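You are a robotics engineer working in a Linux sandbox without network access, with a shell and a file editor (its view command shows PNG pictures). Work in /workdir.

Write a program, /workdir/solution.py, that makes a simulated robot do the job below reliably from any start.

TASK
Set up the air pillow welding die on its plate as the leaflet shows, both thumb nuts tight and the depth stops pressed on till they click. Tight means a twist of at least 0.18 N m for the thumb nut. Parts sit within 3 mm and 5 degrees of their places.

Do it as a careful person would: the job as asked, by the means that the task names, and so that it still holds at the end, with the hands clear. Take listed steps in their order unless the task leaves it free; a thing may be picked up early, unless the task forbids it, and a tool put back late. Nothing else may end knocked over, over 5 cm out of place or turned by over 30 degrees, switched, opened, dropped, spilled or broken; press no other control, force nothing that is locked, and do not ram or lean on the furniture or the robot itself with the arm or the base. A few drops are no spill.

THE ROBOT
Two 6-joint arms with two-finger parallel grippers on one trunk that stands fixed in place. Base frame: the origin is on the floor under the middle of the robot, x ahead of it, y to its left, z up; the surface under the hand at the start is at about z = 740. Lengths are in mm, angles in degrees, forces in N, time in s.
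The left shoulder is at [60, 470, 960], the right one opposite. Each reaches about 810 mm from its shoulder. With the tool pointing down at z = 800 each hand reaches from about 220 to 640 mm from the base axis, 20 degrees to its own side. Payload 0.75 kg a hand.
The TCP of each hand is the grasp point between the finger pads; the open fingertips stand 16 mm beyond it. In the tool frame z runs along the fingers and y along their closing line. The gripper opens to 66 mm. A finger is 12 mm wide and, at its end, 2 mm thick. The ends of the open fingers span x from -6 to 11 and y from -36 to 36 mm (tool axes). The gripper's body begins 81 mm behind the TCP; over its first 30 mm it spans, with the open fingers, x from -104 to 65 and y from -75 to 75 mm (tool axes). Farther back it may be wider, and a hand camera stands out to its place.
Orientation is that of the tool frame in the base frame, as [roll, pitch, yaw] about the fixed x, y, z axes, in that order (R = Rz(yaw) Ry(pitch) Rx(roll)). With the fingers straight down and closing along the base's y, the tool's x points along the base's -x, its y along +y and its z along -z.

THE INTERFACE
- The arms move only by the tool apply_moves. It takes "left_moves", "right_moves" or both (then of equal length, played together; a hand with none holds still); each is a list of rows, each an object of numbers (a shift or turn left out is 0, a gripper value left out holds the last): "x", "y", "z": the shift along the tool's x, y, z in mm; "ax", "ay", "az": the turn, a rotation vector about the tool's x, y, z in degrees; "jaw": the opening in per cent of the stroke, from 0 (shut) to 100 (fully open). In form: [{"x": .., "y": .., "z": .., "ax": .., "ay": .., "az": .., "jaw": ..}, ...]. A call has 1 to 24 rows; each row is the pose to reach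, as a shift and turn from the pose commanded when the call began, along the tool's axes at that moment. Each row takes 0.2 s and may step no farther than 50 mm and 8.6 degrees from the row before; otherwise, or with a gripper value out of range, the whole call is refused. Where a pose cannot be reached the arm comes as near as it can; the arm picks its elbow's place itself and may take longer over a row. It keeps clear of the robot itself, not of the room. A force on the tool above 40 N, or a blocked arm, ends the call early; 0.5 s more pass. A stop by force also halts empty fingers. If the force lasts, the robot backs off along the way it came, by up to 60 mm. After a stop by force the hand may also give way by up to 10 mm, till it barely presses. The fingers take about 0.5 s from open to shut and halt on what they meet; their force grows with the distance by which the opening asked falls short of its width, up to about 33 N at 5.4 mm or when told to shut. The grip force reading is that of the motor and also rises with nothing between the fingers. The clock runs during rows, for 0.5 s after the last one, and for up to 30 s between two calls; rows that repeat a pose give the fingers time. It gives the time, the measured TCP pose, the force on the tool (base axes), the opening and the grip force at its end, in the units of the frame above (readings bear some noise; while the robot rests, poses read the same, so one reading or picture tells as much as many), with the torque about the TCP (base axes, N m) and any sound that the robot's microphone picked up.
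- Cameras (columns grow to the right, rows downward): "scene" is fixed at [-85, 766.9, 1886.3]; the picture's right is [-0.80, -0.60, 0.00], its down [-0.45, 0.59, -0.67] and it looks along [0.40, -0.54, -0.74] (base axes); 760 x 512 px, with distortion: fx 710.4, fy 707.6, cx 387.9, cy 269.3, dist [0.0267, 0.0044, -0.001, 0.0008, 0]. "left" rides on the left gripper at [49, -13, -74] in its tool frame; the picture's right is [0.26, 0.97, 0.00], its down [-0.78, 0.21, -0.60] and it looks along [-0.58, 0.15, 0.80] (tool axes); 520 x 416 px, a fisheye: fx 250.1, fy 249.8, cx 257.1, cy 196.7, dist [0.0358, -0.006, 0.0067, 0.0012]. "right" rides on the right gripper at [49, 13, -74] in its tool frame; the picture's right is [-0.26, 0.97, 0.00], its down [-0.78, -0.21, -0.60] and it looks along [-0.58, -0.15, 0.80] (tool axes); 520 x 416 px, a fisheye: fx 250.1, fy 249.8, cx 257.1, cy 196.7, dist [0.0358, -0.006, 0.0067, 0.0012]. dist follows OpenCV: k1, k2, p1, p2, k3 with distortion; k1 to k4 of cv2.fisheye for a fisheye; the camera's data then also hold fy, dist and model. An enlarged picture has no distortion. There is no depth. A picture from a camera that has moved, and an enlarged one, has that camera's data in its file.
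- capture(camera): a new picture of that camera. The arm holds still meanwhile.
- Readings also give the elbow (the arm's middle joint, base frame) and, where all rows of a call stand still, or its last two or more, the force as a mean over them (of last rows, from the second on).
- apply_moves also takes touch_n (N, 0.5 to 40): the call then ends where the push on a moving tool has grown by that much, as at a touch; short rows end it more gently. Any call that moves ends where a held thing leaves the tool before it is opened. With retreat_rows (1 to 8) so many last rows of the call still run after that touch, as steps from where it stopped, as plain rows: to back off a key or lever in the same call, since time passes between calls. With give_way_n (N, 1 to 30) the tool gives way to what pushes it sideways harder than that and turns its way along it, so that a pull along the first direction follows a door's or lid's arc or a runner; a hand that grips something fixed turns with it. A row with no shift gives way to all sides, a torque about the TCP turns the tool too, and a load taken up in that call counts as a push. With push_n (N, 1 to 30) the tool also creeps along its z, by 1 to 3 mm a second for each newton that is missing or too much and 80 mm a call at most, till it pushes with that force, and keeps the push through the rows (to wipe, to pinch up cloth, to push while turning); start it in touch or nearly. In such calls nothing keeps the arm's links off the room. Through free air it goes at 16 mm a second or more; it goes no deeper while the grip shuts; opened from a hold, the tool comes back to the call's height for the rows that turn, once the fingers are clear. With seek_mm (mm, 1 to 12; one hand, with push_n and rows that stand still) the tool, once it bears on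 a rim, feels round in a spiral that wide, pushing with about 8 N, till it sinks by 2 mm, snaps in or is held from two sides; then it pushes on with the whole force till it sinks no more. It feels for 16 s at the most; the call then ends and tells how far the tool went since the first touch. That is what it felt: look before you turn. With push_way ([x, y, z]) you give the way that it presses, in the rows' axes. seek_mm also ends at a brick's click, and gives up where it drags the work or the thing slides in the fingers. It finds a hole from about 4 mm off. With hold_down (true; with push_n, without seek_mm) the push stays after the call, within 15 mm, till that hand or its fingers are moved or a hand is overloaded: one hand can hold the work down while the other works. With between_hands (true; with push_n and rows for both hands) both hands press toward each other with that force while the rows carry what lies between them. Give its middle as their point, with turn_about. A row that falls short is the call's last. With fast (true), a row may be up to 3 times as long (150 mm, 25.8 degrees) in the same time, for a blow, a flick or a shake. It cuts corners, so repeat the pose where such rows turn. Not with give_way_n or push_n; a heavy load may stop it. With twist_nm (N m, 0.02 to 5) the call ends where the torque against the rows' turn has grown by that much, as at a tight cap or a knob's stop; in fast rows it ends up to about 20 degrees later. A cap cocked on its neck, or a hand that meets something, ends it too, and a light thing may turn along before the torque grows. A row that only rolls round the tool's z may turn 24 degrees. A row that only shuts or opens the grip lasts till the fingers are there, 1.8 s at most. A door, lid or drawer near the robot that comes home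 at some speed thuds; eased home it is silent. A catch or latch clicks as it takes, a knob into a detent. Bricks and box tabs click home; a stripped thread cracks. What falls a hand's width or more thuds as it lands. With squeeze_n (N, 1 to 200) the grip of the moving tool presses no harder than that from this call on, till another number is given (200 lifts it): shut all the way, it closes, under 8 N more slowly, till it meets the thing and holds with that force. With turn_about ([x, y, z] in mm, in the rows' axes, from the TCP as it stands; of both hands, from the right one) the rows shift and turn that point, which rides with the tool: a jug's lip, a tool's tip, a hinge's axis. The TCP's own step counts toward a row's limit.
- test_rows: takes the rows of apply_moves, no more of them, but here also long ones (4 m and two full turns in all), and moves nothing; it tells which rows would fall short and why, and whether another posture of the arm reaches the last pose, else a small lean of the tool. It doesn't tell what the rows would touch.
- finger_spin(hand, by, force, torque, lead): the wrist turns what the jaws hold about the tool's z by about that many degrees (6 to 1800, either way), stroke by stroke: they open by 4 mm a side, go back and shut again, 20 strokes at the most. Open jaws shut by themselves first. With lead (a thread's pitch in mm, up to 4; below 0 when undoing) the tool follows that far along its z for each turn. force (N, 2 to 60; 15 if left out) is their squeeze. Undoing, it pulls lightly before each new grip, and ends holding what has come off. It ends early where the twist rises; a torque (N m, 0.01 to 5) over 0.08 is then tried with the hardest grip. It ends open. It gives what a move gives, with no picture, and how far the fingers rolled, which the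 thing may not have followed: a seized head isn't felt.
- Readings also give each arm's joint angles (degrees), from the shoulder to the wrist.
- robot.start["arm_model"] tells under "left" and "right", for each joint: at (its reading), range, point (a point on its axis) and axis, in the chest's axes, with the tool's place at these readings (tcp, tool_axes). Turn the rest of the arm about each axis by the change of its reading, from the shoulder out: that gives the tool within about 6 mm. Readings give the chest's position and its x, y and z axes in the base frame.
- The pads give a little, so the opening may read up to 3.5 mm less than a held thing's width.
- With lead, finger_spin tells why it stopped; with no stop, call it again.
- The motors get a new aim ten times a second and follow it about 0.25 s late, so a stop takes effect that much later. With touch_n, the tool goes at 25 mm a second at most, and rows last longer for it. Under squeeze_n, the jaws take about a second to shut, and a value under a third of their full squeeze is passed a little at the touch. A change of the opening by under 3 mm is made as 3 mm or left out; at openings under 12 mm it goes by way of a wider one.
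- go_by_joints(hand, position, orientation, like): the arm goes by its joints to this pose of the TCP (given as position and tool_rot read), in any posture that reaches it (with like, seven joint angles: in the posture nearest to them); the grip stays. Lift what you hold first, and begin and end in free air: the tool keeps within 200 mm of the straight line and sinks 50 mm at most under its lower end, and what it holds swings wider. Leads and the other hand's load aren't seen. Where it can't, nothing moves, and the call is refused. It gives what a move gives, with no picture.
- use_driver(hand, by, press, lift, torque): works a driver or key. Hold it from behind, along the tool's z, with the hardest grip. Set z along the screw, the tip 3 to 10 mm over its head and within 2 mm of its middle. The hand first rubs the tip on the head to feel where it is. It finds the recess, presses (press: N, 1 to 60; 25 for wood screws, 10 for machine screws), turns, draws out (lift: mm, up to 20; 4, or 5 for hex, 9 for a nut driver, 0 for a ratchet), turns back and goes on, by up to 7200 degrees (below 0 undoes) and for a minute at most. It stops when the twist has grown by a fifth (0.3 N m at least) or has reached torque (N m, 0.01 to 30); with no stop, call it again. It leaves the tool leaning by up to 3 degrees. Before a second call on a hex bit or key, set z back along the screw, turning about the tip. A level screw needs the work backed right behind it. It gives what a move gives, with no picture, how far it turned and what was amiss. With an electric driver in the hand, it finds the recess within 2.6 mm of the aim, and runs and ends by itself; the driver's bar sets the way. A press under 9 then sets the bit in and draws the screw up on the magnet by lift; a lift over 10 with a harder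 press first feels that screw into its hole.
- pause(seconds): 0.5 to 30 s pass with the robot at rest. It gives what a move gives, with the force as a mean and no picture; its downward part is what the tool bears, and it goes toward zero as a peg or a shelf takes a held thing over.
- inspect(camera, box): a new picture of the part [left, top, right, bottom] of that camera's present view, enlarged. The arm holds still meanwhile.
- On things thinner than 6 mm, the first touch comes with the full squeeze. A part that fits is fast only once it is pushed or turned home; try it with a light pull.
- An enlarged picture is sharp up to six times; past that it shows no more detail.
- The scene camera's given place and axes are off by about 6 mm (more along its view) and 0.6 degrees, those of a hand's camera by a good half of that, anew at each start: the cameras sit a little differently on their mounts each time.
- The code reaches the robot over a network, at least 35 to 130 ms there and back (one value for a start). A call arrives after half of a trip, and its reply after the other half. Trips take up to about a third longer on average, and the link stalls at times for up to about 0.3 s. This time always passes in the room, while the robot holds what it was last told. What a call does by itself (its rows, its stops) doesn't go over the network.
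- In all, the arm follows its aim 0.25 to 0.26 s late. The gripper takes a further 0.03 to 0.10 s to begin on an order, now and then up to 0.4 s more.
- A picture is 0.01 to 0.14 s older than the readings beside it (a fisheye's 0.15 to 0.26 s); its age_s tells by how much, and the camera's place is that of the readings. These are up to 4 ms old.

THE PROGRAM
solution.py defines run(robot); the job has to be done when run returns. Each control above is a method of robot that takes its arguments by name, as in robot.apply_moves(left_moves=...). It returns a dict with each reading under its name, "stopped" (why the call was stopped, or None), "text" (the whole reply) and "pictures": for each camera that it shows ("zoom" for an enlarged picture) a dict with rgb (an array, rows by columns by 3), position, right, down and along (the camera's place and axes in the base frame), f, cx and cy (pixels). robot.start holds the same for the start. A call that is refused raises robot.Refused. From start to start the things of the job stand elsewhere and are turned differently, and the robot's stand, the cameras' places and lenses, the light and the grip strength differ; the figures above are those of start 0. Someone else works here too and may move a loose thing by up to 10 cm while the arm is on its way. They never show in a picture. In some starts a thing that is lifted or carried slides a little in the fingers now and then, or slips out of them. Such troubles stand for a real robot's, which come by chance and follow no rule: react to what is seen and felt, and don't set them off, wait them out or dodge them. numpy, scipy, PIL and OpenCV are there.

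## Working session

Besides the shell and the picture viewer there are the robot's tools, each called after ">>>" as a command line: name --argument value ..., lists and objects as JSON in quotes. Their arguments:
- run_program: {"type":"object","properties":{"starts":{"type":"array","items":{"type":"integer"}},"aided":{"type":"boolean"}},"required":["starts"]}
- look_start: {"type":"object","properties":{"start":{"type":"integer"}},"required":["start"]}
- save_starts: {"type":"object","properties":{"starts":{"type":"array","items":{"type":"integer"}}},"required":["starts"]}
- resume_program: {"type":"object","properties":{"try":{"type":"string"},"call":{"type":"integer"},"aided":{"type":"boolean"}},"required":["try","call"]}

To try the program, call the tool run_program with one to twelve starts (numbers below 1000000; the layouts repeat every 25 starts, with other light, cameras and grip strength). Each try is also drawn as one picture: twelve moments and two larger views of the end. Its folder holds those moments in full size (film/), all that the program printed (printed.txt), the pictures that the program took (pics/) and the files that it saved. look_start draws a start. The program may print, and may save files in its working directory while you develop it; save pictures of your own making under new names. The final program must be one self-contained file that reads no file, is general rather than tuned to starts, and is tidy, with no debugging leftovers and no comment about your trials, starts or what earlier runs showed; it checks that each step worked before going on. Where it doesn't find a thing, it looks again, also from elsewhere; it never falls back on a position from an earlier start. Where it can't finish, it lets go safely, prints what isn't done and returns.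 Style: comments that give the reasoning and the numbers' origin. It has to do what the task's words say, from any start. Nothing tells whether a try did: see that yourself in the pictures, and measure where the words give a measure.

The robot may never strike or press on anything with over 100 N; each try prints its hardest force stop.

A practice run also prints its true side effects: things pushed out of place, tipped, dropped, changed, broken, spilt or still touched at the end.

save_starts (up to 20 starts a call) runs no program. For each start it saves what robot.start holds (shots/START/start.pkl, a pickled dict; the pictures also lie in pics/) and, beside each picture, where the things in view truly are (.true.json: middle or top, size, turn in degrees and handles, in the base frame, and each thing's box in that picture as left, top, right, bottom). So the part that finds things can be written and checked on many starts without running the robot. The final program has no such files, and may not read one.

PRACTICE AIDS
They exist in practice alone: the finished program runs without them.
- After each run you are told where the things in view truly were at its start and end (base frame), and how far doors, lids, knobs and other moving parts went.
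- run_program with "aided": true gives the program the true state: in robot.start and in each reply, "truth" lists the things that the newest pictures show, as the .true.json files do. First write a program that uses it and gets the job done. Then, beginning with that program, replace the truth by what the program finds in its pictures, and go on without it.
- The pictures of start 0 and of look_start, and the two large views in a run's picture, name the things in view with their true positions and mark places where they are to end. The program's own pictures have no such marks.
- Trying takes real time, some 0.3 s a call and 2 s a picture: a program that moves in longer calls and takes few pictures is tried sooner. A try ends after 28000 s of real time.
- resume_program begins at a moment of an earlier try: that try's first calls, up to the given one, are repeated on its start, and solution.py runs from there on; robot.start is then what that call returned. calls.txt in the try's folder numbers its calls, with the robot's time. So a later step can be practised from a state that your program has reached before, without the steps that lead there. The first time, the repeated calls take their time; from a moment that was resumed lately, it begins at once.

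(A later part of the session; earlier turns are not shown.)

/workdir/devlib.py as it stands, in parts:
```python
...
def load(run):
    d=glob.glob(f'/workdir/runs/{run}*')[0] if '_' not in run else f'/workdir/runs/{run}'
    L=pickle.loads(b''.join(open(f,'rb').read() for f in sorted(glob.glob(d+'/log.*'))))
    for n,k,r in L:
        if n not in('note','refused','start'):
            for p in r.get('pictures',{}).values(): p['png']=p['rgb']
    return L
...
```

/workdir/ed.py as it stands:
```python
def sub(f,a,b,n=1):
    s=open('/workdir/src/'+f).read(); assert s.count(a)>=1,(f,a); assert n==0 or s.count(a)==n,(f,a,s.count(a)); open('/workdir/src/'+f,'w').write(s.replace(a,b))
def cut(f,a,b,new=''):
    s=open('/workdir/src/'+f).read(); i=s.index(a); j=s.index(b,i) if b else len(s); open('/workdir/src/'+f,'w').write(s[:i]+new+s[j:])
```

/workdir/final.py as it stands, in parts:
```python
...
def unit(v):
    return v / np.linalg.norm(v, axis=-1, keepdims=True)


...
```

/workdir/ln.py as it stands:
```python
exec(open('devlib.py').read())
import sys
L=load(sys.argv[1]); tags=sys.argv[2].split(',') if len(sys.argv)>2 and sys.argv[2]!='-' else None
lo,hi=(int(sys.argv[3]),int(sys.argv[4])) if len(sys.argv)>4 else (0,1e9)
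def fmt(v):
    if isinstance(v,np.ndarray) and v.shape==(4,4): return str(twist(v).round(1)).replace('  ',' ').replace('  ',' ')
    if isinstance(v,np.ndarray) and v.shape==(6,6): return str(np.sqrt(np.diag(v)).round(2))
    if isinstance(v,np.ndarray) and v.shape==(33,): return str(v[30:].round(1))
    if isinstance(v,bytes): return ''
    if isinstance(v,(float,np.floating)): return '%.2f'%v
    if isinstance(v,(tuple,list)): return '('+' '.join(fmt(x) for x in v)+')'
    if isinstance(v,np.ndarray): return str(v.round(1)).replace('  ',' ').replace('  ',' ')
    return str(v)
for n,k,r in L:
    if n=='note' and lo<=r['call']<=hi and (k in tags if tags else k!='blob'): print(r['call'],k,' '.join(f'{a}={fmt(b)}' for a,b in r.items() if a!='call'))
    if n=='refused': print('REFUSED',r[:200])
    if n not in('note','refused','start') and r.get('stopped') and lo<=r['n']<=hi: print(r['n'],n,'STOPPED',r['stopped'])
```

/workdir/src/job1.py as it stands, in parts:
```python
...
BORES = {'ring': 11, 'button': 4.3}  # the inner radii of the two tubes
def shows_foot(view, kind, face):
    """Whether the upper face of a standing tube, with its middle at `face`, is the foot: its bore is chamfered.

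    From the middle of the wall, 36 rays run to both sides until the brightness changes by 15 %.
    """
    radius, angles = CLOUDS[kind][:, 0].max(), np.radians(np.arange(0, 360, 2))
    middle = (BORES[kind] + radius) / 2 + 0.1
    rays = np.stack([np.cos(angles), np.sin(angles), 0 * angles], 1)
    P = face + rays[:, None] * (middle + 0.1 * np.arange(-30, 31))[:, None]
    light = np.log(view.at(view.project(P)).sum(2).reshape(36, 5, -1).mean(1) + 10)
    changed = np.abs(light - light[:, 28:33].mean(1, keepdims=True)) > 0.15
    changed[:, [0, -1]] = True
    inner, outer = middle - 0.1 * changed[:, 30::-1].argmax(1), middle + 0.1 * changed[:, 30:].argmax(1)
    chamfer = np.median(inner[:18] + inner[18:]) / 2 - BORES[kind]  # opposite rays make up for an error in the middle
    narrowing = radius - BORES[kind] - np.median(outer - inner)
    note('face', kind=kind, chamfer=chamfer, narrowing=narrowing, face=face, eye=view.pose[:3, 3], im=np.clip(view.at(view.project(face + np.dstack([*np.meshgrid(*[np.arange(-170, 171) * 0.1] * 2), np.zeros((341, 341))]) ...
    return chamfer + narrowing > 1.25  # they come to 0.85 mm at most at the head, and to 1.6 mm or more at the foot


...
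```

>>> run_program --starts '[141,142,143,144,150,151,152,153,154,155,156,157]'

```text
start 141: the program ran to its end; ended at 947 s after 809 calls; force stops 0; side effects: none; picture: runs/050_start141/film.png
truly, at the start (base frame, mm): die plate middle [555.0, 0.0, 759.0], turned -90.0 degrees; corner rule middle [454.0, 358.0, 757.0], turned -82.0 degrees; corner rule middle [515.0, 362.0, 757.0], turned -18.0 degrees; corner rule middle [393.0, -415.0, 757.0], turned -73.0 degrees; corner rule middle [508.0, -410.0, 757.0], turned 61.0 degrees; long rule middle [463.0, 227.0, 757.0], turned -13.0 degrees; short rule middle [370.0, -160.0, 757.0], turned -37.0 degrees; clamp bar middle [529.0, -296.0, 745.0], turned -92.0 degrees; long rule middle [545.0, 297.0, 757.0], turned 6.0 degrees; short rule middle [528.0, -230.0, 757.0], turned -21.0 degrees; clamp bar middle [422.0, -352.0, 745.0], turned -94.0 degrees; valve ring middle [606.0, 422.0, 753.0], turned -111.0 degrees; quilting button middle [490.0, 443.0, 753.0], turned -57.0 degrees; quilting button middle [667.0, 248.0, 753.0], turned -73.0 degrees; quilting button middle [642.0, -223.0, 753.0], turned -59.0 degrees; thumb nut middle [707.0, 250.0, 747.0], turned -89.0 degrees
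truly, at the end (base frame, mm): die plate middle [356.0, -1.0, 759.0], turned -90.0 degrees; corner rule middle [454.0, 358.0, 757.0], turned -82.0 degrees; corner rule middle [515.0, 362.0, 757.0], turned -18.0 degrees; corner rule middle [393.0, -415.0, 757.0], turned -73.0 degrees; corner rule middle [508.0, -410.0, 757.0], turned 61.0 degrees; long rule middle [463.0, 227.0, 757.0], turned -13.0 degrees; short rule middle [375.0, -223.0, 757.0], turned 0.0 degrees; clamp bar middle [529.0, -296.0, 745.0], turned -92.0 degrees; long rule middle [545.0, 297.0, 757.0], turned 6.0 degrees; short rule middle [528.0, -230.0, 757.0], turned -21.0 degrees; clamp bar middle [422.0, -352.0, 745.0], turned -94.0 degrees; valve ring middle [330.0, 98.0, 771.0], turned 147.0 degrees; quilting button middle [356.0, -2.0, 771.0], turned 50.0 degrees; quilting button middle [667.0, 248.0, 753.0], turned -73.0 degrees; quilting button middle [398.0, -1.0, 771.0], turned -172.0 degrees; thumb nut middle [707.0, 250.0, 747.0], turned -89.0 degrees

start 142: the program ran to its end; ended at 882 s after 781 calls; force stops 0; side effects: none; picture: runs/050_start142/film.png
truly, at the start (base frame, mm): die plate middle [555.0, 0.0, 759.0], turned -90.0 degrees; corner rule middle [362.0, 255.0, 757.0], turned -65.0 degrees; corner rule middle [480.0, 338.0, 757.0], turned -4.0 degrees; corner rule middle [429.0, -390.0, 757.0], turned -112.0 degrees; corner rule middle [496.0, -433.0, 757.0], turned 116.0 degrees; long rule middle [540.0, 238.0, 757.0], turned 4.0 degrees; short rule middle [484.0, -218.0, 757.0], turned 3.0 degrees; clamp bar middle [459.0, -277.0, 745.0], turned -87.0 degrees; long rule middle [540.0, 292.0, 757.0], turned -2.0 degrees; short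 rule middle [611.0, -234.0, 757.0], turned 14.0 degrees; clamp bar middle [493.0, -324.0, 745.0], turned -90.0 degrees; valve ring middle [422.0, 361.0, 753.0], turned -59.0 degrees; quilting button middle [509.0, 463.0, 753.0], turned -116.0 degrees; quilting button middle [673.0, 214.0, 753.0], turned -70.0 degrees; quilting button middle [686.0, -191.0, 753.0], turned -84.0 degrees; thumb nut middle [736.0, 302.0, 747.0], turned -105.0 degrees
truly, at the end (base frame, mm): die plate middle [360.0, 3.0, 759.0], turned -89.0 degrees; corner rule middle [362.0, 255.0, 757.0], turned -65.0 degrees; corner rule middle [480.0, 338.0, 757.0], turned -4.0 degrees; corner rule middle [429.0, -390.0, 757.0], turned -112.0 degrees; corner rule middle [496.0, -433.0, 757.0], turned 116.0 degrees; long rule middle [541.0, 239.0, 757.0], turned 5.0 degrees; short rule middle [484.0, -218.0, 757.0], turned 3.0 degrees; clamp bar middle [459.0, -277.0, 745.0], turned -87.0 degrees; long rule middle [540.0, 292.0, 757.0], turned -2.0 degrees; short rule middle [611.0, -234.0, 757.0], turned 14.0 degrees; clamp bar middle [493.0, -324.0, 745.0], turned -90.0 degrees; valve ring middle [333.0, 102.0, 771.0], turned 121.0 degrees; quilting button middle [360.0, 3.0, 771.0], turned 28.0 degrees; quilting button middle [402.0, 4.0, 771.0], turned 49.0 degrees; quilting button middle [686.0, -191.0, 753.0], turned -84.0 degrees; depth stop middle [695.0, 370.0, 752.0], turned -96.0 degrees
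Trouble: a ring has slipped out of the fingers.

start 143: the program ran to its end; ended at 988 s after 873 calls; force stops 0; side effects: none; picture: runs/050_start143/film.png
truly, at the start (base frame, mm): die plate middle [555.0, 0.0, 759.0], turned -90.0 degrees; corner rule middle [383.0, 362.0, 757.0], turned -117.0 degrees; corner rule middle [545.0, 358.0, 757.0], turned 8.0 degrees; corner rule middle [408.0, -390.0, 757.0], turned -76.0 degrees; corner rule middle [553.0, -417.0, 757.0], turned 108.0 degrees; long rule middle [478.0, 217.0, 757.0], turned 10.0 degrees; short rule middle [455.0, -224.0, 757.0], turned 1.0 degrees; clamp bar middle [507.0, -270.0, 745.0], turned -83.0 degrees; long rule middle [533.0, 282.0, 757.0], turned 0.0 degrees; short rule middle [673.0, -226.0, 757.0], turned 9.0 degrees; clamp bar middle [519.0, -360.0, 745.0], turned -87.0 degrees; valve ring middle [646.0, 455.0, 753.0], turned -126.0 degrees; quilting button middle [447.0, 379.0, 753.0], turned -87.0 degrees; quilting button middle [687.0, 134.0, 753.0], turned -77.0 degrees; quilting button middle [552.0, -199.0, 753.0], turned -92.0 degrees; thumb nut middle [703.0, 261.0, 747.0], turned -76.0 degrees
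truly, at the end (base frame, mm): die plate middle [354.0, -5.0, 759.0], turned -90.0 degrees; corner rule middle [383.0, 362.0, 757.0], turned -117.0 degrees; corner rule middle [545.0, 358.0, 757.0], turned 8.0 degrees; corner rule middle [408.0, -390.0, 757.0], turned -76.0 degrees; corner rule middle [553.0, -417.0, 757.0], turned 108.0 degrees; long rule middle [478.0, 217.0, 757.0], turned 10.0 degrees; short rule middle [455.0, -224.0, 757.0], turned 1.0 degrees; clamp bar middle [507.0, -270.0, 745.0], turned -83.0 degrees; long rule middle [533.0, 282.0, 757.0], turned 0.0 degrees; short rule middle [673.0, -226.0, 757.0], turned 9.0 degrees; clamp bar middle [519.0, -360.0, 745.0], turned -87.0 degrees; valve ring middle [328.0, 95.0, 771.0], turned -59.0 degrees; quilting button middle [354.0, -5.0, 771.0], turned 52.0 degrees; quilting button middle [687.0, 134.0, 753.0], turned -77.0 degrees; quilting button middle [396.0, -5.0, 771.0], turned 176.0 degrees; thumb nut middle [703.0, 261.0, 747.0], turned -76.0 degrees
flip trouble the fingers have missed a ring
Trouble: a ring has slipped out of the fingers.

start 144: the program ran to its end; ended at 851 s after 740 calls; force stops 0; side effects: none; picture: runs/050_start144/film.png
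truly, at the start (base frame, mm): die plate middle [555.0, 0.0, 759.0], turned -90.0 degrees; corner rule middle [406.0, 359.0, 757.0], turned -101.0 degrees; corner rule middle [491.0, 364.0, 757.0], turned 13.0 degrees; corner rule middle [453.0, -435.0, 757.0], turned -88.0 degrees; corner rule middle [513.0, -401.0, 757.0], turned 114.0 degrees; long rule middle [437.0, 227.0, 757.0], turned -15.0 degrees; short rule middle [389.0, -215.0, 757.0], turned -6.0 degrees; clamp bar middle [510.0, -258.0, 745.0], turned -88.0 degrees; long rule middle [488.0, 294.0, 757.0], turned -5.0 degrees; short rule middle [666.0, -234.0, 757.0], turned -20.0 degrees; clamp bar middle [495.0, -312.0, 745.0], turned -96.0 degrees; valve ring middle [472.0, 456.0, 753.0], turned -95.0 degrees; quilting button middle [347.0, 404.0, 753.0], turned -99.0 degrees; quilting button middle [686.0, 160.0, 753.0], turned -88.0 degrees; quilting button middle [674.0, -336.0, 753.0], turned -72.0 degrees; thumb nut middle [599.0, 237.0, 747.0], turned -96.0 degrees
truly, at the end (base frame, mm): die plate middle [363.0, 1.0, 759.0], turned -89.0 degrees; corner rule middle [406.0, 359.0, 757.0], turned -101.0 degrees; corner rule middle [491.0, 364.0, 757.0], turned 13.0 degrees; corner rule middle [453.0, -435.0, 757.0], turned -88.0 degrees; corner rule middle [513.0, -401.0, 757.0], turned 114.0 degrees; long rule middle [437.0, 227.0, 757.0], turned -15.0 degrees; short rule middle [389.0, -215.0, 757.0], turned -6.0 degrees; clamp bar middle [510.0, -258.0, 745.0], turned -88.0 degrees; long rule middle [488.0, 294.0, 757.0], turned -5.0 degrees; short rule middle [666.0, -234.0, 757.0], turned -20.0 degrees; clamp bar middle [495.0, -312.0, 745.0], turned -96.0 degrees; valve ring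 middle [336.0, 100.0, 771.0], turned 82.0 degrees; quilting button middle [363.0, 1.0, 771.0], turned 85.0 degrees; quilting button middle [686.0, 160.0, 753.0], turned -88.0 degrees; quilting button middle [405.0, 1.0, 771.0], turned 156.0 degrees; thumb nut middle [599.0, 237.0, 747.0], turned -96.0 degrees

start 150: the program ran to its end; ended at 1001 s after 802 calls; force stops 0; side effects: none; picture: runs/050_start150/film.png
truly, at the start (base frame, mm): die plate middle [555.0, 0.0, 759.0], turned -90.0 degrees; corner rule middle [470.0, 357.0, 757.0], turned -83.0 degrees; corner rule middle [578.0, 342.0, 757.0], turned -12.0 degrees; corner rule middle [389.0, -290.0, 757.0], turned -99.0 degrees; corner rule middle [526.0, -422.0, 757.0], turned 62.0 degrees; long rule middle [526.0, 221.0, 757.0], turned -5.0 degrees; short rule middle [466.0, -229.0, 757.0], turned -1.0 degrees; clamp bar middle [514.0, -283.0, 745.0], turned -97.0 degrees; long rule middle [569.0, 277.0, 757.0], turned -4.0 degrees; short rule middle [639.0, -233.0, 757.0], turned 1.0 degrees; clamp bar middle [527.0, -368.0, 745.0], turned -86.0 degrees; valve ring middle [663.0, 440.0, 753.0], turned -81.0 degrees; quilting button middle [394.0, 428.0, 753.0], turned -82.0 degrees; quilting button middle [745.0, 224.0, 753.0], turned -77.0 degrees; quilting button middle [656.0, -323.0, 753.0], turned -120.0 degrees; thumb nut middle [741.0, 272.0, 747.0], turned -87.0 degrees
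truly, at the end (base frame, mm): die plate middle [359.0, 0.0, 759.0], turned -89.0 degrees; corner rule middle [389.0, -290.0, 757.0], turned -99.0 degrees; corner rule middle [526.0, -422.0, 757.0], turned 62.0 degrees; long rule middle [526.0, 221.0, 757.0], turned -5.0 degrees; short rule middle [466.0, -229.0, 757.0], turned -1.0 degrees; clamp bar middle [514.0, -283.0, 745.0], turned -97.0 degrees; long rule middle [569.0, 277.0, 757.0], turned -4.0 degrees; short rule middle [639.0, -233.0, 757.0], turned 1.0 degrees; clamp bar middle [527.0, -368.0, 745.0], turned -86.0 degrees; valve ring middle [332.0, 99.0, 771.0], turned -180.0 degrees; quilting button middle [359.0, 1.0, 771.0], turned -85.0 degrees; quilting button middle [745.0, 224.0, 753.0], turned -77.0 degrees; quilting button middle [401.0, 1.0, 771.0], turned 57.0 degrees; thumb nut middle [741.0, 272.0, 747.0], turned -87.0 degrees; thumb nut middle [702.0, -301.0, 747.0], turned -114.0 degrees; depth stop middle [683.0, -369.0, 752.0], turned -108.0 degrees

start 151: the program ran to its end; ended at 930 s after 776 calls; force stops 0; side effects: none; picture: runs/050_start151/film.png
truly, at the start (base frame, mm): die plate middle [555.0, 0.0, 759.0], turned -90.0 degrees; corner rule middle [383.0, 369.0, 757.0], turned -58.0 degrees; corner rule middle [537.0, 356.0, 757.0], turned 14.0 degrees; corner rule middle [446.0, -384.0, 757.0], turned -87.0 degrees; corner rule middle [543.0, -428.0, 757.0], turned 66.0 degrees; long rule middle [572.0, 236.0, 757.0], turned -3.0 degrees; short rule middle [424.0, -213.0, 757.0], turned 1.0 degrees; clamp bar middle [450.0, -274.0, 745.0], turned -69.0 degrees; long rule middle [504.0, 297.0, 757.0], turned -1.0 degrees; short rule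 middle [611.0, -227.0, 757.0], turned 6.0 degrees; clamp bar middle [525.0, -335.0, 745.0], turned -90.0 degrees; valve ring middle [557.0, 446.0, 753.0], turned -114.0 degrees; quilting button middle [474.0, 426.0, 753.0], turned -88.0 degrees; quilting button middle [695.0, 145.0, 753.0], turned -86.0 degrees; quilting button middle [618.0, -289.0, 753.0], turned -123.0 degrees; thumb nut middle [682.0, 340.0, 747.0], turned -123.0 degrees
truly, at the end (base frame, mm): die plate middle [358.0, -3.0, 759.0], turned -90.0 degrees; corner rule middle [383.0, 369.0, 757.0], turned -58.0 degrees; corner rule middle [537.0, 356.0, 757.0], turned 14.0 degrees; corner rule middle [446.0, -384.0, 757.0], turned -87.0 degrees; corner rule middle [543.0, -428.0, 757.0], turned 66.0 degrees; long rule middle [572.0, 236.0, 757.0], turned -3.0 degrees; short rule middle [424.0, -213.0, 757.0], turned 1.0 degrees; clamp bar middle [450.0, -274.0, 745.0], turned -69.0 degrees; long rule middle [504.0, 297.0, 757.0], turned -1.0 degrees; short rule middle [611.0, -227.0, 757.0], turned 6.0 degrees; clamp bar middle [525.0, -335.0, 745.0], turned -90.0 degrees; valve ring middle [332.0, 96.0, 771.0], turned 74.0 degrees; quilting button middle [358.0, -3.0, 771.0], turned 97.0 degrees; quilting button middle [695.0, 145.0, 753.0], turned -86.0 degrees; quilting button middle [400.0, -3.0, 771.0], turned 40.0 degrees; thumb nut middle [682.0, 340.0, 747.0], turned -123.0 degrees

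start 152: the program ran to its end; ended at 1214 s after 1027 calls; force stops 0; side effects: none; picture: runs/050_start152/film.png
truly, at the start (base frame, mm): die plate middle [555.0, 0.0, 759.0], turned -90.0 degrees; corner rule middle [359.0, 232.0, 757.0], turned -67.0 degrees; corner rule middle [577.0, 340.0, 757.0], turned -6.0 degrees; corner rule middle [358.0, -326.0, 757.0], turned -57.0 degrees; corner rule middle [587.0, -414.0, 757.0], turned 59.0 degrees; long rule middle [564.0, 225.0, 757.0], turned 1.0 degrees; short rule middle [450.0, -223.0, 757.0], turned 20.0 degrees; clamp bar middle [596.0, -224.0, 745.0], turned -86.0 degrees; long rule middle [565.0, 292.0, 757.0], turned 2.0 degrees; short rule middle [729.0, -171.0, 757.0], turned -12.0 degrees; clamp bar middle [532.0, -276.0, 745.0], turned -90.0 degrees; valve ring middle [539.0, 429.0, 753.0], turned -98.0 degrees; quilting button middle [450.0, 414.0, 753.0], turned -99.0 degrees; quilting button middle [705.0, 244.0, 753.0], turned -83.0 degrees; quilting button middle [635.0, -311.0, 753.0], turned -58.0 degrees; thumb nut middle [699.0, 315.0, 747.0], turned -95.0 degrees
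truly, at the end (base frame, mm): die plate middle [356.0, -1.0, 759.0], turned -90.0 degrees; corner rule middle [359.0, 232.0, 757.0], turned -67.0 degrees; corner rule middle [577.0, 340.0, 757.0], turned -6.0 degrees; corner rule middle [358.0, -326.0, 757.0], turned -57.0 degrees; corner rule middle [587.0, -414.0, 757.0], turned 59.0 degrees; long rule middle [564.0, 225.0, 757.0], turned 1.0 degrees; short rule middle [450.0, -223.0, 757.0], turned 20.0 degrees; clamp bar middle [596.0, -224.0, 745.0], turned -86.0 degrees; long rule middle [565.0, 292.0, 757.0], turned 2.0 degrees; short rule middle [729.0, -171.0, 757.0], turned -12.0 degrees; clamp bar middle [532.0, -276.0, 745.0], turned -90.0 degrees; valve ring middle [330.0, 98.0, 771.0], turned 58.0 degrees; quilting button middle [356.0, -1.0, 771.0], turned -43.0 degrees; quilting button middle [705.0, 244.0, 753.0], turned -83.0 degrees; quilting button middle [398.0, -1.0, 771.0], turned -115.0 degrees; thumb nut middle [699.0, 315.0, 747.0], turned -95.0 degrees
flip trouble a ring has slipped out of the fingers
Trouble: a ring is not to be found.
Trouble: a button has slipped out of the fingers.

start 153: the program ran to its end; ended at 920 s after 790 calls; force stops 4, the hardest at 60 N; side effects: none; picture: runs/050_start153/film.png
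truly, at the start (base frame, mm): die plate middle [555.0, 0.0, 759.0], turned -90.0 degrees; corner rule middle [364.0, 252.0, 757.0], turned -61.0 degrees; corner rule middle [523.0, 348.0, 757.0], turned -21.0 degrees; corner rule middle [399.0, -345.0, 757.0], turned -111.0 degrees; corner rule middle [522.0, -405.0, 757.0], turned 96.0 degrees; long rule middle [518.0, 225.0, 757.0], turned 8.0 degrees; short rule middle [454.0, -236.0, 757.0], turned -5.0 degrees; clamp bar middle [430.0, -280.0, 745.0], turned -89.0 degrees; long rule middle [559.0, 295.0, 757.0], turned -2.0 degrees; short rule middle [604.0, -219.0, 757.0], turned -3.0 degrees; clamp bar middle [533.0, -328.0, 745.0], turned -99.0 degrees; valve ring middle [622.0, 420.0, 753.0], turned -80.0 degrees; quilting button middle [598.0, 371.0, 753.0], turned -60.0 degrees; quilting button middle [745.0, 258.0, 753.0], turned -77.0 degrees; quilting button middle [656.0, -337.0, 753.0], turned -90.0 degrees; thumb nut middle [742.0, 310.0, 747.0], turned -64.0 degrees
truly, at the end (base frame, mm): die plate middle [365.0, 0.0, 759.0], turned -90.0 degrees; corner rule middle [364.0, 252.0, 757.0], turned -61.0 degrees; corner rule middle [523.0, 348.0, 757.0], turned -21.0 degrees; corner rule middle [399.0, -345.0, 757.0], turned -111.0 degrees; corner rule middle [510.0, -443.0, 757.0], turned 103.0 degrees; long rule middle [518.0, 225.0, 757.0], turned 8.0 degrees; short rule middle [454.0, -236.0, 757.0], turned -5.0 degrees; clamp bar middle [430.0, -280.0, 745.0], turned -89.0 degrees; long rule middle [559.0, 295.0, 757.0], turned -2.0 degrees; short rule middle [604.0, -219.0, 757.0], turned -3.0 degrees; clamp bar middle [533.0, -328.0, 745.0], turned -99.0 degrees; valve ring middle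 [339.0, 99.0, 771.0], turned 147.0 degrees; quilting button middle [365.0, 0.0, 771.0], turned -64.0 degrees; quilting button middle [745.0, 258.0, 753.0], turned -77.0 degrees; quilting button middle [406.0, 0.0, 771.0], turned -52.0 degrees; thumb nut middle [742.0, 310.0, 747.0], turned -64.0 degrees
flip trouble the fingers have missed a button

start 154: the program ran to its end; ended at 985 s after 837 calls; force stops 0; side effects: none; picture: runs/050_start154/film.png
truly, at the start (base frame, mm): die plate middle [555.0, 0.0, 759.0], turned -90.0 degrees; corner rule middle [389.0, 305.0, 757.0], turned -84.0 degrees; corner rule middle [481.0, 351.0, 757.0], turned 10.0 degrees; corner rule middle [464.0, -430.0, 757.0], turned -77.0 degrees; corner rule middle [522.0, -428.0, 757.0], turned 102.0 degrees; long rule middle [556.0, 219.0, 757.0], turned -1.0 degrees; short rule middle [370.0, -106.0, 757.0], turned -19.0 degrees; clamp bar middle [460.0, -255.0, 745.0], turned -80.0 degrees; long rule middle [566.0, 280.0, 757.0], turned 15.0 degrees; short rule middle [724.0, -210.0, 757.0], turned -7.0 degrees; clamp bar middle [492.0, -351.0, 745.0], turned -79.0 degrees; valve ring middle [595.0, 453.0, 753.0], turned -88.0 degrees; quilting button middle [431.0, 426.0, 753.0], turned -100.0 degrees; quilting button middle [705.0, 156.0, 753.0], turned -62.0 degrees; quilting button middle [648.0, -231.0, 753.0], turned -93.0 degrees; thumb nut middle [731.0, 287.0, 747.0], turned -91.0 degrees
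truly, at the end (base frame, mm): die plate middle [360.0, -5.0, 759.0], turned -91.0 degrees; corner rule middle [389.0, 305.0, 757.0], turned -84.0 degrees; corner rule middle [481.0, 351.0, 757.0], turned 10.0 degrees; corner rule middle [464.0, -430.0, 757.0], turned -77.0 degrees; corner rule middle [522.0, -428.0, 757.0], turned 102.0 degrees; long rule middle [556.0, 219.0, 757.0], turned -1.0 degrees; short rule middle [294.0, -247.0, 757.0], turned 179.0 degrees; clamp bar middle [460.0, -255.0, 745.0], turned -80.0 degrees; long rule middle [566.0, 280.0, 757.0], turned 15.0 degrees; short rule middle [724.0, -210.0, 757.0], turned -7.0 degrees; clamp bar middle [492.0, -351.0, 745.0], turned -79.0 degrees; valve ring middle [334.0, 95.0, 771.0], turned -165.0 degrees; quilting button middle [360.0, -5.0, 771.0], turned 142.0 degrees; quilting button middle [705.0, 156.0, 753.0], turned -62.0 degrees; quilting button middle [402.0, -6.0, 771.0], turned -47.0 degrees; thumb nut middle [731.0, 287.0, 747.0], turned -91.0 degrees

start 155: the program ran to its end; ended at 1016 s after 841 calls; force stops 0; side effects: none; picture: runs/050_start155/film.png
truly, at the start (base frame, mm): die plate middle [555.0, 0.0, 759.0], turned -90.0 degrees; corner rule middle [384.0, 330.0, 757.0], turned -66.0 degrees; corner rule middle [549.0, 350.0, 757.0], turned 15.0 degrees; corner rule middle [478.0, -406.0, 757.0], turned -116.0 degrees; corner rule middle [579.0, -409.0, 757.0], turned 106.0 degrees; long rule middle [520.0, 232.0, 757.0], turned -7.0 degrees; short rule middle [391.0, -184.0, 757.0], turned 16.0 degrees; clamp bar middle [465.0, -288.0, 745.0], turned -90.0 degrees; long rule middle [548.0, 295.0, 757.0], turned 2.0 degrees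; short rule middle [562.0, -225.0, 757.0], turned 10.0 degrees; clamp bar middle [510.0, -355.0, 745.0], turned -93.0 degrees; valve ring middle [568.0, 432.0, 753.0], turned -80.0 degrees; quilting button middle [491.0, 424.0, 753.0], turned -117.0 degrees; quilting button middle [707.0, 153.0, 753.0], turned -94.0 degrees; quilting button middle [641.0, -225.0, 753.0], turned -71.0 degrees; thumb nut middle [738.0, 325.0, 747.0], turned -111.0 degrees
truly, at the end (base frame, mm): die plate middle [353.0, 0.0, 759.0], turned -89.0 degrees; corner rule middle [384.0, 330.0, 757.0], turned -66.0 degrees; corner rule middle [549.0, 350.0, 757.0], turned 15.0 degrees; corner rule middle [478.0, -406.0, 757.0], turned -116.0 degrees; corner rule middle [579.0, -409.0, 757.0], turned 106.0 degrees; long rule middle [520.0, 232.0, 757.0], turned -7.0 degrees; short rule middle [398.0, -222.0, 757.0], turned 0.0 degrees; clamp bar middle [465.0, -288.0, 745.0], turned -90.0 degrees; long rule middle [548.0, 295.0, 757.0], turned 2.0 degrees; short rule middle [562.0, -225.0, 757.0], turned 10.0 degrees; clamp bar middle [510.0, -355.0, 745.0], turned -93.0 degrees; valve ring middle [325.0, 99.0, 771.0], turned 103.0 degrees; quilting button middle [353.0, 0.0, 771.0], turned -127.0 degrees; quilting button middle [707.0, 153.0, 753.0], turned -94.0 degrees; quilting button middle [395.0, 1.0, 771.0], turned -4.0 degrees; thumb nut middle [738.0, 325.0, 747.0], turned -111.0 degrees

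start 156: the program ran to its end; ended at 901 s after 767 calls; force stops 0; side effects: none; picture: runs/050_start156/film.png
truly, at the start (base frame, mm): die plate middle [555.0, 0.0, 759.0], turned -90.0 degrees; corner rule middle [410.0, 363.0, 757.0], turned -96.0 degrees; corner rule middle [506.0, 350.0, 757.0], turned -11.0 degrees; corner rule middle [594.0, -447.0, 757.0], turned -90.0 degrees; corner rule middle [451.0, -429.0, 757.0], turned 58.0 degrees; long rule middle [502.0, 234.0, 757.0], turned -8.0 degrees; short rule middle [509.0, -212.0, 757.0], turned -4.0 degrees; clamp bar middle [460.0, -283.0, 745.0], turned -80.0 degrees; long rule middle [554.0, 294.0, 757.0], turned 5.0 degrees; short rule middle [641.0, -231.0, 757.0], turned 2.0 degrees; clamp bar middle [435.0, -344.0, 745.0], turned -81.0 degrees; valve ring middle [579.0, 350.0, 753.0], turned -113.0 degrees; quilting button middle [348.0, 329.0, 753.0], turned -123.0 degrees; quilting button middle [631.0, 227.0, 753.0], turned -88.0 degrees; quilting button middle [557.0, -351.0, 753.0], turned -126.0 degrees; thumb nut middle [687.0, 169.0, 747.0], turned -84.0 degrees
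truly, at the end (base frame, mm): die plate middle [359.0, 3.0, 759.0], turned -89.0 degrees; corner rule middle [506.0, 350.0, 757.0], turned -11.0 degrees; corner rule middle [594.0, -447.0, 757.0], turned -90.0 degrees; corner rule middle [451.0, -429.0, 757.0], turned 58.0 degrees; long rule middle [502.0, 234.0, 757.0], turned -8.0 degrees; short rule middle [509.0, -212.0, 757.0], turned -4.0 degrees; clamp bar middle [460.0, -283.0, 745.0], turned -80.0 degrees; long rule middle [554.0, 294.0, 757.0], turned 5.0 degrees; short rule middle [641.0, -231.0, 757.0], turned 2.0 degrees; clamp bar middle [435.0, -344.0, 745.0], turned -81.0 degrees; valve ring middle [331.0, 102.0, 771.0], turned -44.0 degrees; quilting button middle [359.0, 2.0, 771.0], turned -27.0 degrees; quilting button middle [631.0, 227.0, 753.0], turned -88.0 degrees; quilting button middle [400.0, 3.0, 771.0], turned 168.0 degrees; thumb nut middle [687.0, 169.0, 747.0], turned -84.0 degrees; depth stop middle [664.0, 383.0, 752.0], turned -101.0 degrees

start 157: the program ran to its end; ended at 955 s after 776 calls; force stops 0; side effects: none; picture: runs/050_start157/film.png
truly, at the start (base frame, mm): die plate middle [555.0, 0.0, 759.0], turned -90.0 degrees; corner rule middle [430.0, 360.0, 757.0], turned -71.0 degrees; corner rule middle [514.0, 365.0, 757.0], turned -3.0 degrees; corner rule middle [383.0, -406.0, 757.0], turned -109.0 degrees; corner rule middle [644.0, -427.0, 757.0], turned 111.0 degrees; long rule middle [500.0, 242.0, 757.0], turned -5.0 degrees; short rule middle [398.0, -228.0, 757.0], turned -23.0 degrees; clamp bar middle [505.0, -281.0, 745.0], turned -92.0 degrees; long rule middle [573.0, 302.0, 757.0], turned 3.0 degrees; short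 rule middle [604.0, -206.0, 757.0], turned 7.0 degrees; clamp bar middle [448.0, -345.0, 745.0], turned -88.0 degrees; valve ring middle [626.0, 427.0, 753.0], turned -122.0 degrees; quilting button middle [346.0, 277.0, 753.0], turned -76.0 degrees; quilting button middle [647.0, 224.0, 753.0], turned -128.0 degrees; quilting button middle [657.0, -336.0, 753.0], turned -68.0 degrees; thumb nut middle [728.0, 279.0, 747.0], turned -64.0 degrees
truly, at the end (base frame, mm): die plate middle [355.0, -3.0, 759.0], turned -90.0 degrees; corner rule middle [514.0, 365.0, 757.0], turned -3.0 degrees; corner rule middle [383.0, -406.0, 757.0], turned -109.0 degrees; corner rule middle [644.0, -427.0, 757.0], turned 111.0 degrees; long rule middle [500.0, 242.0, 757.0], turned -5.0 degrees; short rule middle [398.0, -228.0, 757.0], turned -23.0 degrees; clamp bar middle [505.0, -281.0, 745.0], turned -92.0 degrees; long rule middle [573.0, 302.0, 757.0], turned 3.0 degrees; short rule middle [604.0, -206.0, 757.0], turned 7.0 degrees; clamp bar middle [448.0, -345.0, 745.0], turned -88.0 degrees; valve ring middle [329.0, 96.0, 771.0], turned 134.0 degrees; quilting button middle [355.0, -3.0, 771.0], turned -173.0 degrees; quilting button middle [647.0, 224.0, 753.0], turned -128.0 degrees; quilting button middle [397.0, -3.0, 771.0], turned 141.0 degrees; thumb nut middle [728.0, 279.0, 747.0], turned -64.0 degrees; depth stop middle [602.0, 375.0, 752.0], turned -99.0 degrees
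```

```bash
cd /workdir; cat > t65.py <<'EOF'
exec(open('devlib.py').read())
out=[]
for d in sorted(glob.glob(f'runs/{sys.argv[1]}*')):
    L=load(d.split('/')[1]); s=d[10:]+': '
    for n,k,r in L:
        if n!='note': continue
        if k=='mark': s+='\n   ['+r['what']+'] '
        if k=='trouble': s+=f"TROUBLE({r['call']} {r['text'][-28:]}) "
        if k=='plan' and r['kind'] in BORES: s+=f"{r['kind'][0]}{r['call']}:{r['T'][2,2]:.0f}>{r['end'][2,2]:.0f} "
        if k=='face':
            ang=np.degrees(np.arccos(unit(r['eye']-r['face'])[2]))
            s+=f"<{r['chamfer']:.2f} {r['narrowing']:.2f} {ang:.0f}°> "; out.append(dict(r,run=d[5:],ang=ang))
    print(s,flush=True); del L
pickle.dump(out,open(f'face{sys.argv[1]}.pk','wb'))
EOF
python t65.py 050
```

```text
tart141: 
   [flip] r292:-1>0 <-0.20 -0.40 58°> r316:0>0 r337:0>1 
   [fill] r360:1>1 <0.45 1.10 16°> r364:-1>0 <0.50 1.10 58°> r387:0>0 r408:0>1 r429:1>1 <-0.10 0.50 16°> 
   [flip] b461:-1>0 <0.00 0.70 59°> b483:0>0 b508:0>1 
   [fill] b529:1>1 <0.65 1.25 22°> b533:-1>0 <0.65 1.30 58°> b555:0>0 b576:0>1 b597:1>1 <0.05 0.60 22°> 
   [flip] b636:-1>0 <0.05 0.60 57°> b661:0>0 b686:0>1 
   [fill] b708:1>1 <0.70 1.20 21°> b712:-1>0 <0.70 1.20 57°> b734:0>0 b755:0>1 b777:1>1 <0.05 0.60 21°> 
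tart142: 
   [flip] r264:-1>0 <-0.20 0.60 59°> r289:0>0 r310:0>1 
   [fill] r331:1>1 <0.50 1.10 22°> r335:-1>0 <0.45 1.20 60°> TROUBLE(349 s slipped out of the fingers) r419:-0>1 r440:1>1 <-0.10 0.50 17°> 
   [flip] b474:-1>0 <0.00 0.70 59°> b496:0>0 b521:0>1 
   [fill] b542:1>1 <0.65 1.20 23°> b546:-1>0 b568:0>1 b591:1>1 <0.05 0.60 22°> 
   [flip] b624:-1>0 <0.00 0.60 12°> b653:0>1 
   [fill] b676:1>1 <0.65 1.20 22°> b680:-1>0 <0.58 1.10 59°> b702:0>0 b725:0>1 b750:1>1 <0.05 0.60 22°> 
tart143: 
   [flip] r274:-1>0 <-0.10 0.45 56°> 
   [fill] r393:-1>0 <-0.10 0.60 10°> r397:1>1 <-0.10 0.50 15°> TROUBLE(411 s slipped out of the fingers) r481:1>1 <0.45 1.10 14°> r485:-1>0 <0.50 1.20 10°> r507:0>1 r529:1>1 <-0.15 0.50 15°> 
   [flip] b561:-1>0 <0.08 0.70 9°> b583:0>1 
   [fill] b604:1>1 <0.60 1.30 20°> b608:-1>0 <0.65 1.30 10°> b630:0>1 b653:1>1 <0.05 0.70 20°> 
   [flip] b686:-1>0 <0.10 0.60 55°> b711:0>0 b732:0>1 
   [fill] b755:1>1 <0.70 1.20 19°> b759:-1>0 <0.70 1.20 55°> b781:0>0 b802:0>1 b823:1>1 <0.05 0.60 19°> 
tart144: 
   [flip] r264:-1>0 <-0.20 0.60 56°> r287:0>0 r308:0>1 
   [fill] r330:1>1 <0.45 1.10 14°> r334:-1>0 <0.55 1.10 56°> r356:0>0 r379:0>1 r403:1>1 <-0.10 0.50 14°> 
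   [flip] b435:-1>0 <0.05 0.60 11°> b459:0>0 b480:0>1 
   [fill] b501:1>1 <0.65 1.30 20°> b505:-1>0 <0.55 1.30 56°> b527:0>0 b550:0>1 b572:1>1 <0.00 0.60 20°> 
   [flip] b603:-1>0 <0.05 0.60 56°> b628:0>1 
   [fill] b653:1>1 <0.65 1.30 20°> b657:-1>0 <0.65 1.30 56°> b684:0>1 b708:1>1 <0.02 0.60 20°> 
tart150: 
   [flip] r268:-1>0 <-0.05 0.05 57°> r294:0>0 r315:0>1 
   [fill] r338:1>1 <0.45 1.10 15°> r342:-1>0 <0.50 1.10 57°> r368:0>0 r389:0>1 r410:1>1 <-0.10 0.50 15°> 
   [flip] b442:-1>0 <0.05 0.70 57°> b464:0>0 b485:0>1 
   [fill] b508:1>1 <0.65 1.30 21°> b512:-1>0 <0.55 -0.10 58°> b516:1>1 <0.60 1.20 21°> b520:-1>0 <0.65 1.30 57°> b542:0>0 b563:0>1 b584:1>1 <0.05 0.70 20°> 
   [flip] b621:-1>0 <0.05 0.60 11°> b648:0>0 b677:0>1 
   [fill] b698:1>1 <0.70 1.30 21°> b702:-1>0 <0.70 1.30 58°> b724:0>0 b745:0>1 b766:1>1 <0.08 0.60 20°> 
tart151: 
   [flip] r270:-1>0 <-0.15 0.60 54°> r295:0>1 
   [fill] r318:1>1 <0.65 1.10 18°> r322:-1>0 <0.55 1.10 54°> r344:0>0 r365:0>1 r387:1>1 <0.00 0.50 18°> 
   [flip] b419:-1>0 <0.00 0.60 55°> b442:0>0 b463:0>1 
   [fill] b486:1>1 <0.70 1.20 19°> b490:-1>0 <0.65 1.20 54°> b512:0>0 b533:0>1 b556:1>1 <0.10 0.60 18°> 
   [flip] b591:-1>0 <0.05 0.70 58°> b616:0>0 b639:0>1 
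   [fill] b667:1>1 <0.70 1.20 21°> b671:-1>0 <0.70 1.20 58°> b693:0>0 b720:0>1 b742:1>1 <0.10 0.60 21°> 
tart152: 
   [flip] r276:-1>0 <-0.20 0.60 58°> 
   [fill] TROUBLE(390 a ring is not to be found) r460:-1>0 <-0.15 0.50 58°> r464:1>1 <-0.10 0.50 20°> 
   [flip] b504:-1>0 <0.00 0.70 59°> b526:0>0 b547:0>1 
   [fill] b568:1>1 <0.65 1.30 22°> b572:-1>0 <0.75 1.20 58°> b594:0>0 b617:0>1 b638:1>1 <0.05 0.60 22°> 
   [flip] b673:-1>0 <0.05 -0.60 56°> b702:0>0 b723:0>1 
   [fill] b745:1>1 <0.67 1.20 21°> b749:-1>0 <0.70 0.60 56°> b771:0>0 b794:0>1 TROUBLE(807 s slipped out of the fingers) b877:0>0 b898:0>1 b920:1>1 <0.70 1.25 21°> b924:-1>0 <0.65 1.20 57°> b946:0>0 b967:0>1 b989:1>1 <0.05 0.60 21°> 
tart153: 
   [flip] r270:-1>0 <-0.08 0.40 57°> r293:0>0 r316:0>1 
   [fill] r337:1>1 <0.60 1.10 21°> r341:-1>0 <0.70 1.10 57°> r367:0>0 r388:0>1 r409:1>1 <0.00 0.55 21°> 
   [flip] b445:-1>0 <0.05 0.60 58°> b469:0>0 b490:0>1 
   [fill] b513:1>1 <0.70 1.20 21°> b517:-1>0 <0.70 1.20 58°> b539:0>0 b562:0>1 b583:1>1 <0.10 0.60 21°> 
   [flip] b616:-1>0 <-0.05 0.70 58°> 
   [fill] b745:1>1 <0.05 0.60 28°> 
tart154: 
   [flip] r311:-1>0 <-0.22 0.60 53°> r334:0>0 r355:0>1 
   [fill] r376:1>1 <0.45 1.10 13°> r380:-1>0 <0.20 1.20 53°> r404:0>0 r429:0>1 r450:1>1 <-0.20 0.50 13°> 
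   [flip] b486:-1>0 <0.00 0.60 11°> b508:0>0 b533:0>1 
   [fill] b554:1>1 <0.60 1.30 18°> b558:-1>0 <0.55 1.35 53°> b580:0>0 b603:0>1 b624:1>1 <0.00 0.70 18°> 
   [flip] b657:-1>0 <0.15 0.60 13°> b685:0>0 b711:0>1 
   [fill] b733:1>1 <0.75 1.20 19°> b737:-1>0 <0.75 1.20 55°> b759:0>0 b782:0>1 b805:1>1 <0.10 0.60 19°> 
tart155: 
   [flip] r310:-1>0 <0.00 0.50 59°> r334:0>0 r355:0>1 
   [fill] r382:1>1 <0.55 1.10 16°> r386:-1>0 <0.55 1.10 58°> r408:0>0 r431:0>1 r452:1>1 <0.00 0.50 16°> 
   [flip] b486:-1>0 <0.05 0.60 59°> b511:0>0 b536:0>1 
   [fill] b557:1>1 <0.70 1.30 20°> b561:-1>0 <0.70 1.20 58°> b583:0>0 b604:0>1 b625:1>1 <0.05 0.60 21°> 
   [flip] b656:-1>0 <0.02 0.60 11°> b683:0>0 b712:0>1 
   [fill] b735:1>1 <0.65 1.30 20°> b739:-1>0 <0.60 1.40 56°> b761:0>0 b784:0>1 b807:1>1 <0.00 0.70 20°> 
tart156: 
   [flip] r280:-1>0 <-0.13 0.60 57°> r304:0>0 r325:0>1 
   [fill] r346:1>1 <0.60 1.10 21°> r350:-1>0 <0.60 1.10 57°> r376:0>0 r397:0>1 r421:1>1 <-0.10 0.50 20°> 
   [flip] b454:-1>0 <0.05 0.60 10°> b481:0>0 b504:0>1 
   [fill] b525:1>1 <0.70 1.20 20°> b529:-1>0 <0.70 1.20 57°> b551:0>0 b574:0>1 b595:1>1 <0.10 0.60 21°> 
   [flip] b628:-1>0 <0.00 0.60 57°> b655:0>1 
   [fill] b680:1>1 <0.55 1.15 14°> b684:-1>0 <0.60 1.20 56°> b706:0>1 b731:1>1 <0.00 0.60 14°> 
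tart157: 
   [flip] r274:-1>0 <-0.35 -0.65 58°> r297:0>0 r318:0>1 
   [fill] r342:1>1 <0.45 1.10 16°> r346:-1>0 <0.30 1.20 58°> r370:0>0 r391:0>1 r415:1>1 <-0.10 0.55 16°> 
   [flip] b449:-1>0 <0.00 -0.25 58°> b471:0>0 b492:0>1 
   [fill] b515:1>1 <0.60 1.20 21°> b519:-1>0 <0.55 1.25 57°> b541:0>0 b562:0>1 b583:1>1 <0.05 0.70 22°> 
   [flip] b616:-1>0 <0.17 0.60 10°> b642:0>1 
   [fill] b664:1>1 <0.75 1.20 22°> b668:-1>0 <0.75 1.20 59°> b695:0>0 b716:0>1 b739:1>1 <0.10 0.60 22°> 
```

```bash
cd /workdir; cat > _e.py <<'EOF'
exec(open('ed.py').read())
sub('job1.py',"""    return chamfer + narrowing > 1.25  # they come to 0.85 mm at most at the head, and to 1.6 mm or more at the foot""",
"""    return chamfer > 0.33 or narrowing > 0.92  # halfway between the head's 0 and 0.6 mm and the foot's 0.65 and 1.2""")
EOF
python _e.py; python ln.py 050_start153 plan,spot,grasp,shut,trouble 614 650 | cut -c1-420; sed -n 617,645p runs/050_start153/calls.txt | cut -c1-200; python ln.py 050_start143 plan,spot,grasp,shut,trouble 272 300 | cut -c1-420; cat t23.py
```

```text
616 plan kind=button cost=38.84 hand=right tilt=-130 skew=0 T=[ 653.1 -338.5 766.  1.1 -180. -0. ] end=[ 493. -480. 749. -0. -90. -0.]
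620 spot kind=button T0=[ 653.1 -338.5 766. -104.2 146.8 0. ] T=[ 650.1 -340.8 766. -115.9 137.7 -0. ] share=1.00 count=57
621 spot kind=button T0=[ 650.1 -340.8 766. -115.9 137.7 -0. ] T=[ 649.9 -340.8 766.2 128.5 -126.  0.1] share=0.87 count=221
REFUSED it found no way there; nothing moved
REFUSED it found no way there; nothing moved
REFUSED it found no way there; nothing moved
REFUSED it found no way there; nothing moved
REFUSED it found no way there; nothing moved
REFUSED it found no way there; nothing moved
REFUSED it found no way there; nothing moved
REFUSED it found no way there; nothing moved
REFUSED it found no way there; nothing moved
648 go_by_joints STOPPED stopped (right hand): the force on the tool passed its limit at 48 N (the readings are from after the stop); the commanded pose is now the measured one
REFUSED it found no way there; nothing moved
650 apply_moves STOPPED stopped in row 3 (right hand): the force on the tool passed its limit at 60 N (the readings are from after the stop); the commanded pose is now the measured one
REFUSED it found no way there; nothing moved
REFUSED it found no way there; nothing moved
REFUSED it found no way there; nothing moved
REFUSED it found no way there; nothing moved
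617 726.9 s go_by_joints
618 729.3 s go_by_joints
619 730.3 s apply_moves
620 730.8 s capture
621 730.9 s inspect
622 731.9 s apply_moves
623 733.2 s apply_moves
624 734.1 s apply_moves
625 735.2 s pause
626 736.2 s apply_moves
627 737.3 s pause
628 738.2 s apply_moves
629 739.3 s pause
630 740.2 s apply_moves
631 741.3 s pause
632 742.5 s apply_moves
633 743.6 s pause
634 744.5 s apply_moves
635 745.7 s pause
636 746.7 s apply_moves
637 747.8 s pause
638 748.7 s apply_moves
639 749.8 s pause
640 750.7 s go_by_joints
641 751.8 s pause
642 752.8 s go_by_joints
643 753.9 s pause
644 755.0 s go_by_joints
645 756.1 s pause
274 plan kind=ring cost=37.53 hand=left tilt=-130 skew=0 T=[ 641.5 462.4 766. -9.3 -179.7 0. ] end=[473. 480. 755. -0. -90. -0.]
278 spot kind=ring T0=[ 641.5 462.4 766. 108.4 -143.7 -0. ] T=[ 643.9 461.8 766.1 118.3 -135.6 0. ] share=1.00 count=88
279 spot kind=ring T0=[ 643.9 461.8 766.1 118.3 -135.6 0. ] T=[ 643.6 461.8 766.3 122.5 -131.7 -0.1] share=0.79 count=285
REFUSED it found no way there; nothing moved
REFUSED it found no way there; nothing moved
REFUSED it found no way there; nothing moved
REFUSED it found no way there; nothing moved
REFUSED it found no way there; nothing moved
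REFUSED it found no way there; nothing moved
REFUSED it found no way there; nothing moved
REFUSED it found no way there; nothing moved
REFUSED it found no way there; nothing moved
REFUSED it found no way there; nothing moved
REFUSED it found no way there; nothing moved
REFUSED it found no way there; nothing moved
REFUSED it found no way there; nothing moved
REFUSED it found no way there; nothing moved
exec(open('devlib.py').read())
L=load(sys.argv[1]); lo,hi=int(sys.argv[2]),int(sys.argv[3]); h=sys.argv[4]
for n,k,r in L:
    if n not in('note','refused','start') and lo<=r['n']<=hi:
        if h+'_position' in r: print(r['n'],n,r['time_s'],r[h+'_position'],np.delete(r[h+'_joint angles'],2),'like',np.round(np.delete(k['like'],2),1) if 'like' in k else '',r[h+'_width'],r[h+'_finger_force'],r[h+'_wrist_force'],r[h+'_moment'],r['stopped'] or '', r.get('sound',''))
        if len(sys.argv)>5: print(r['text'][:1500])
```

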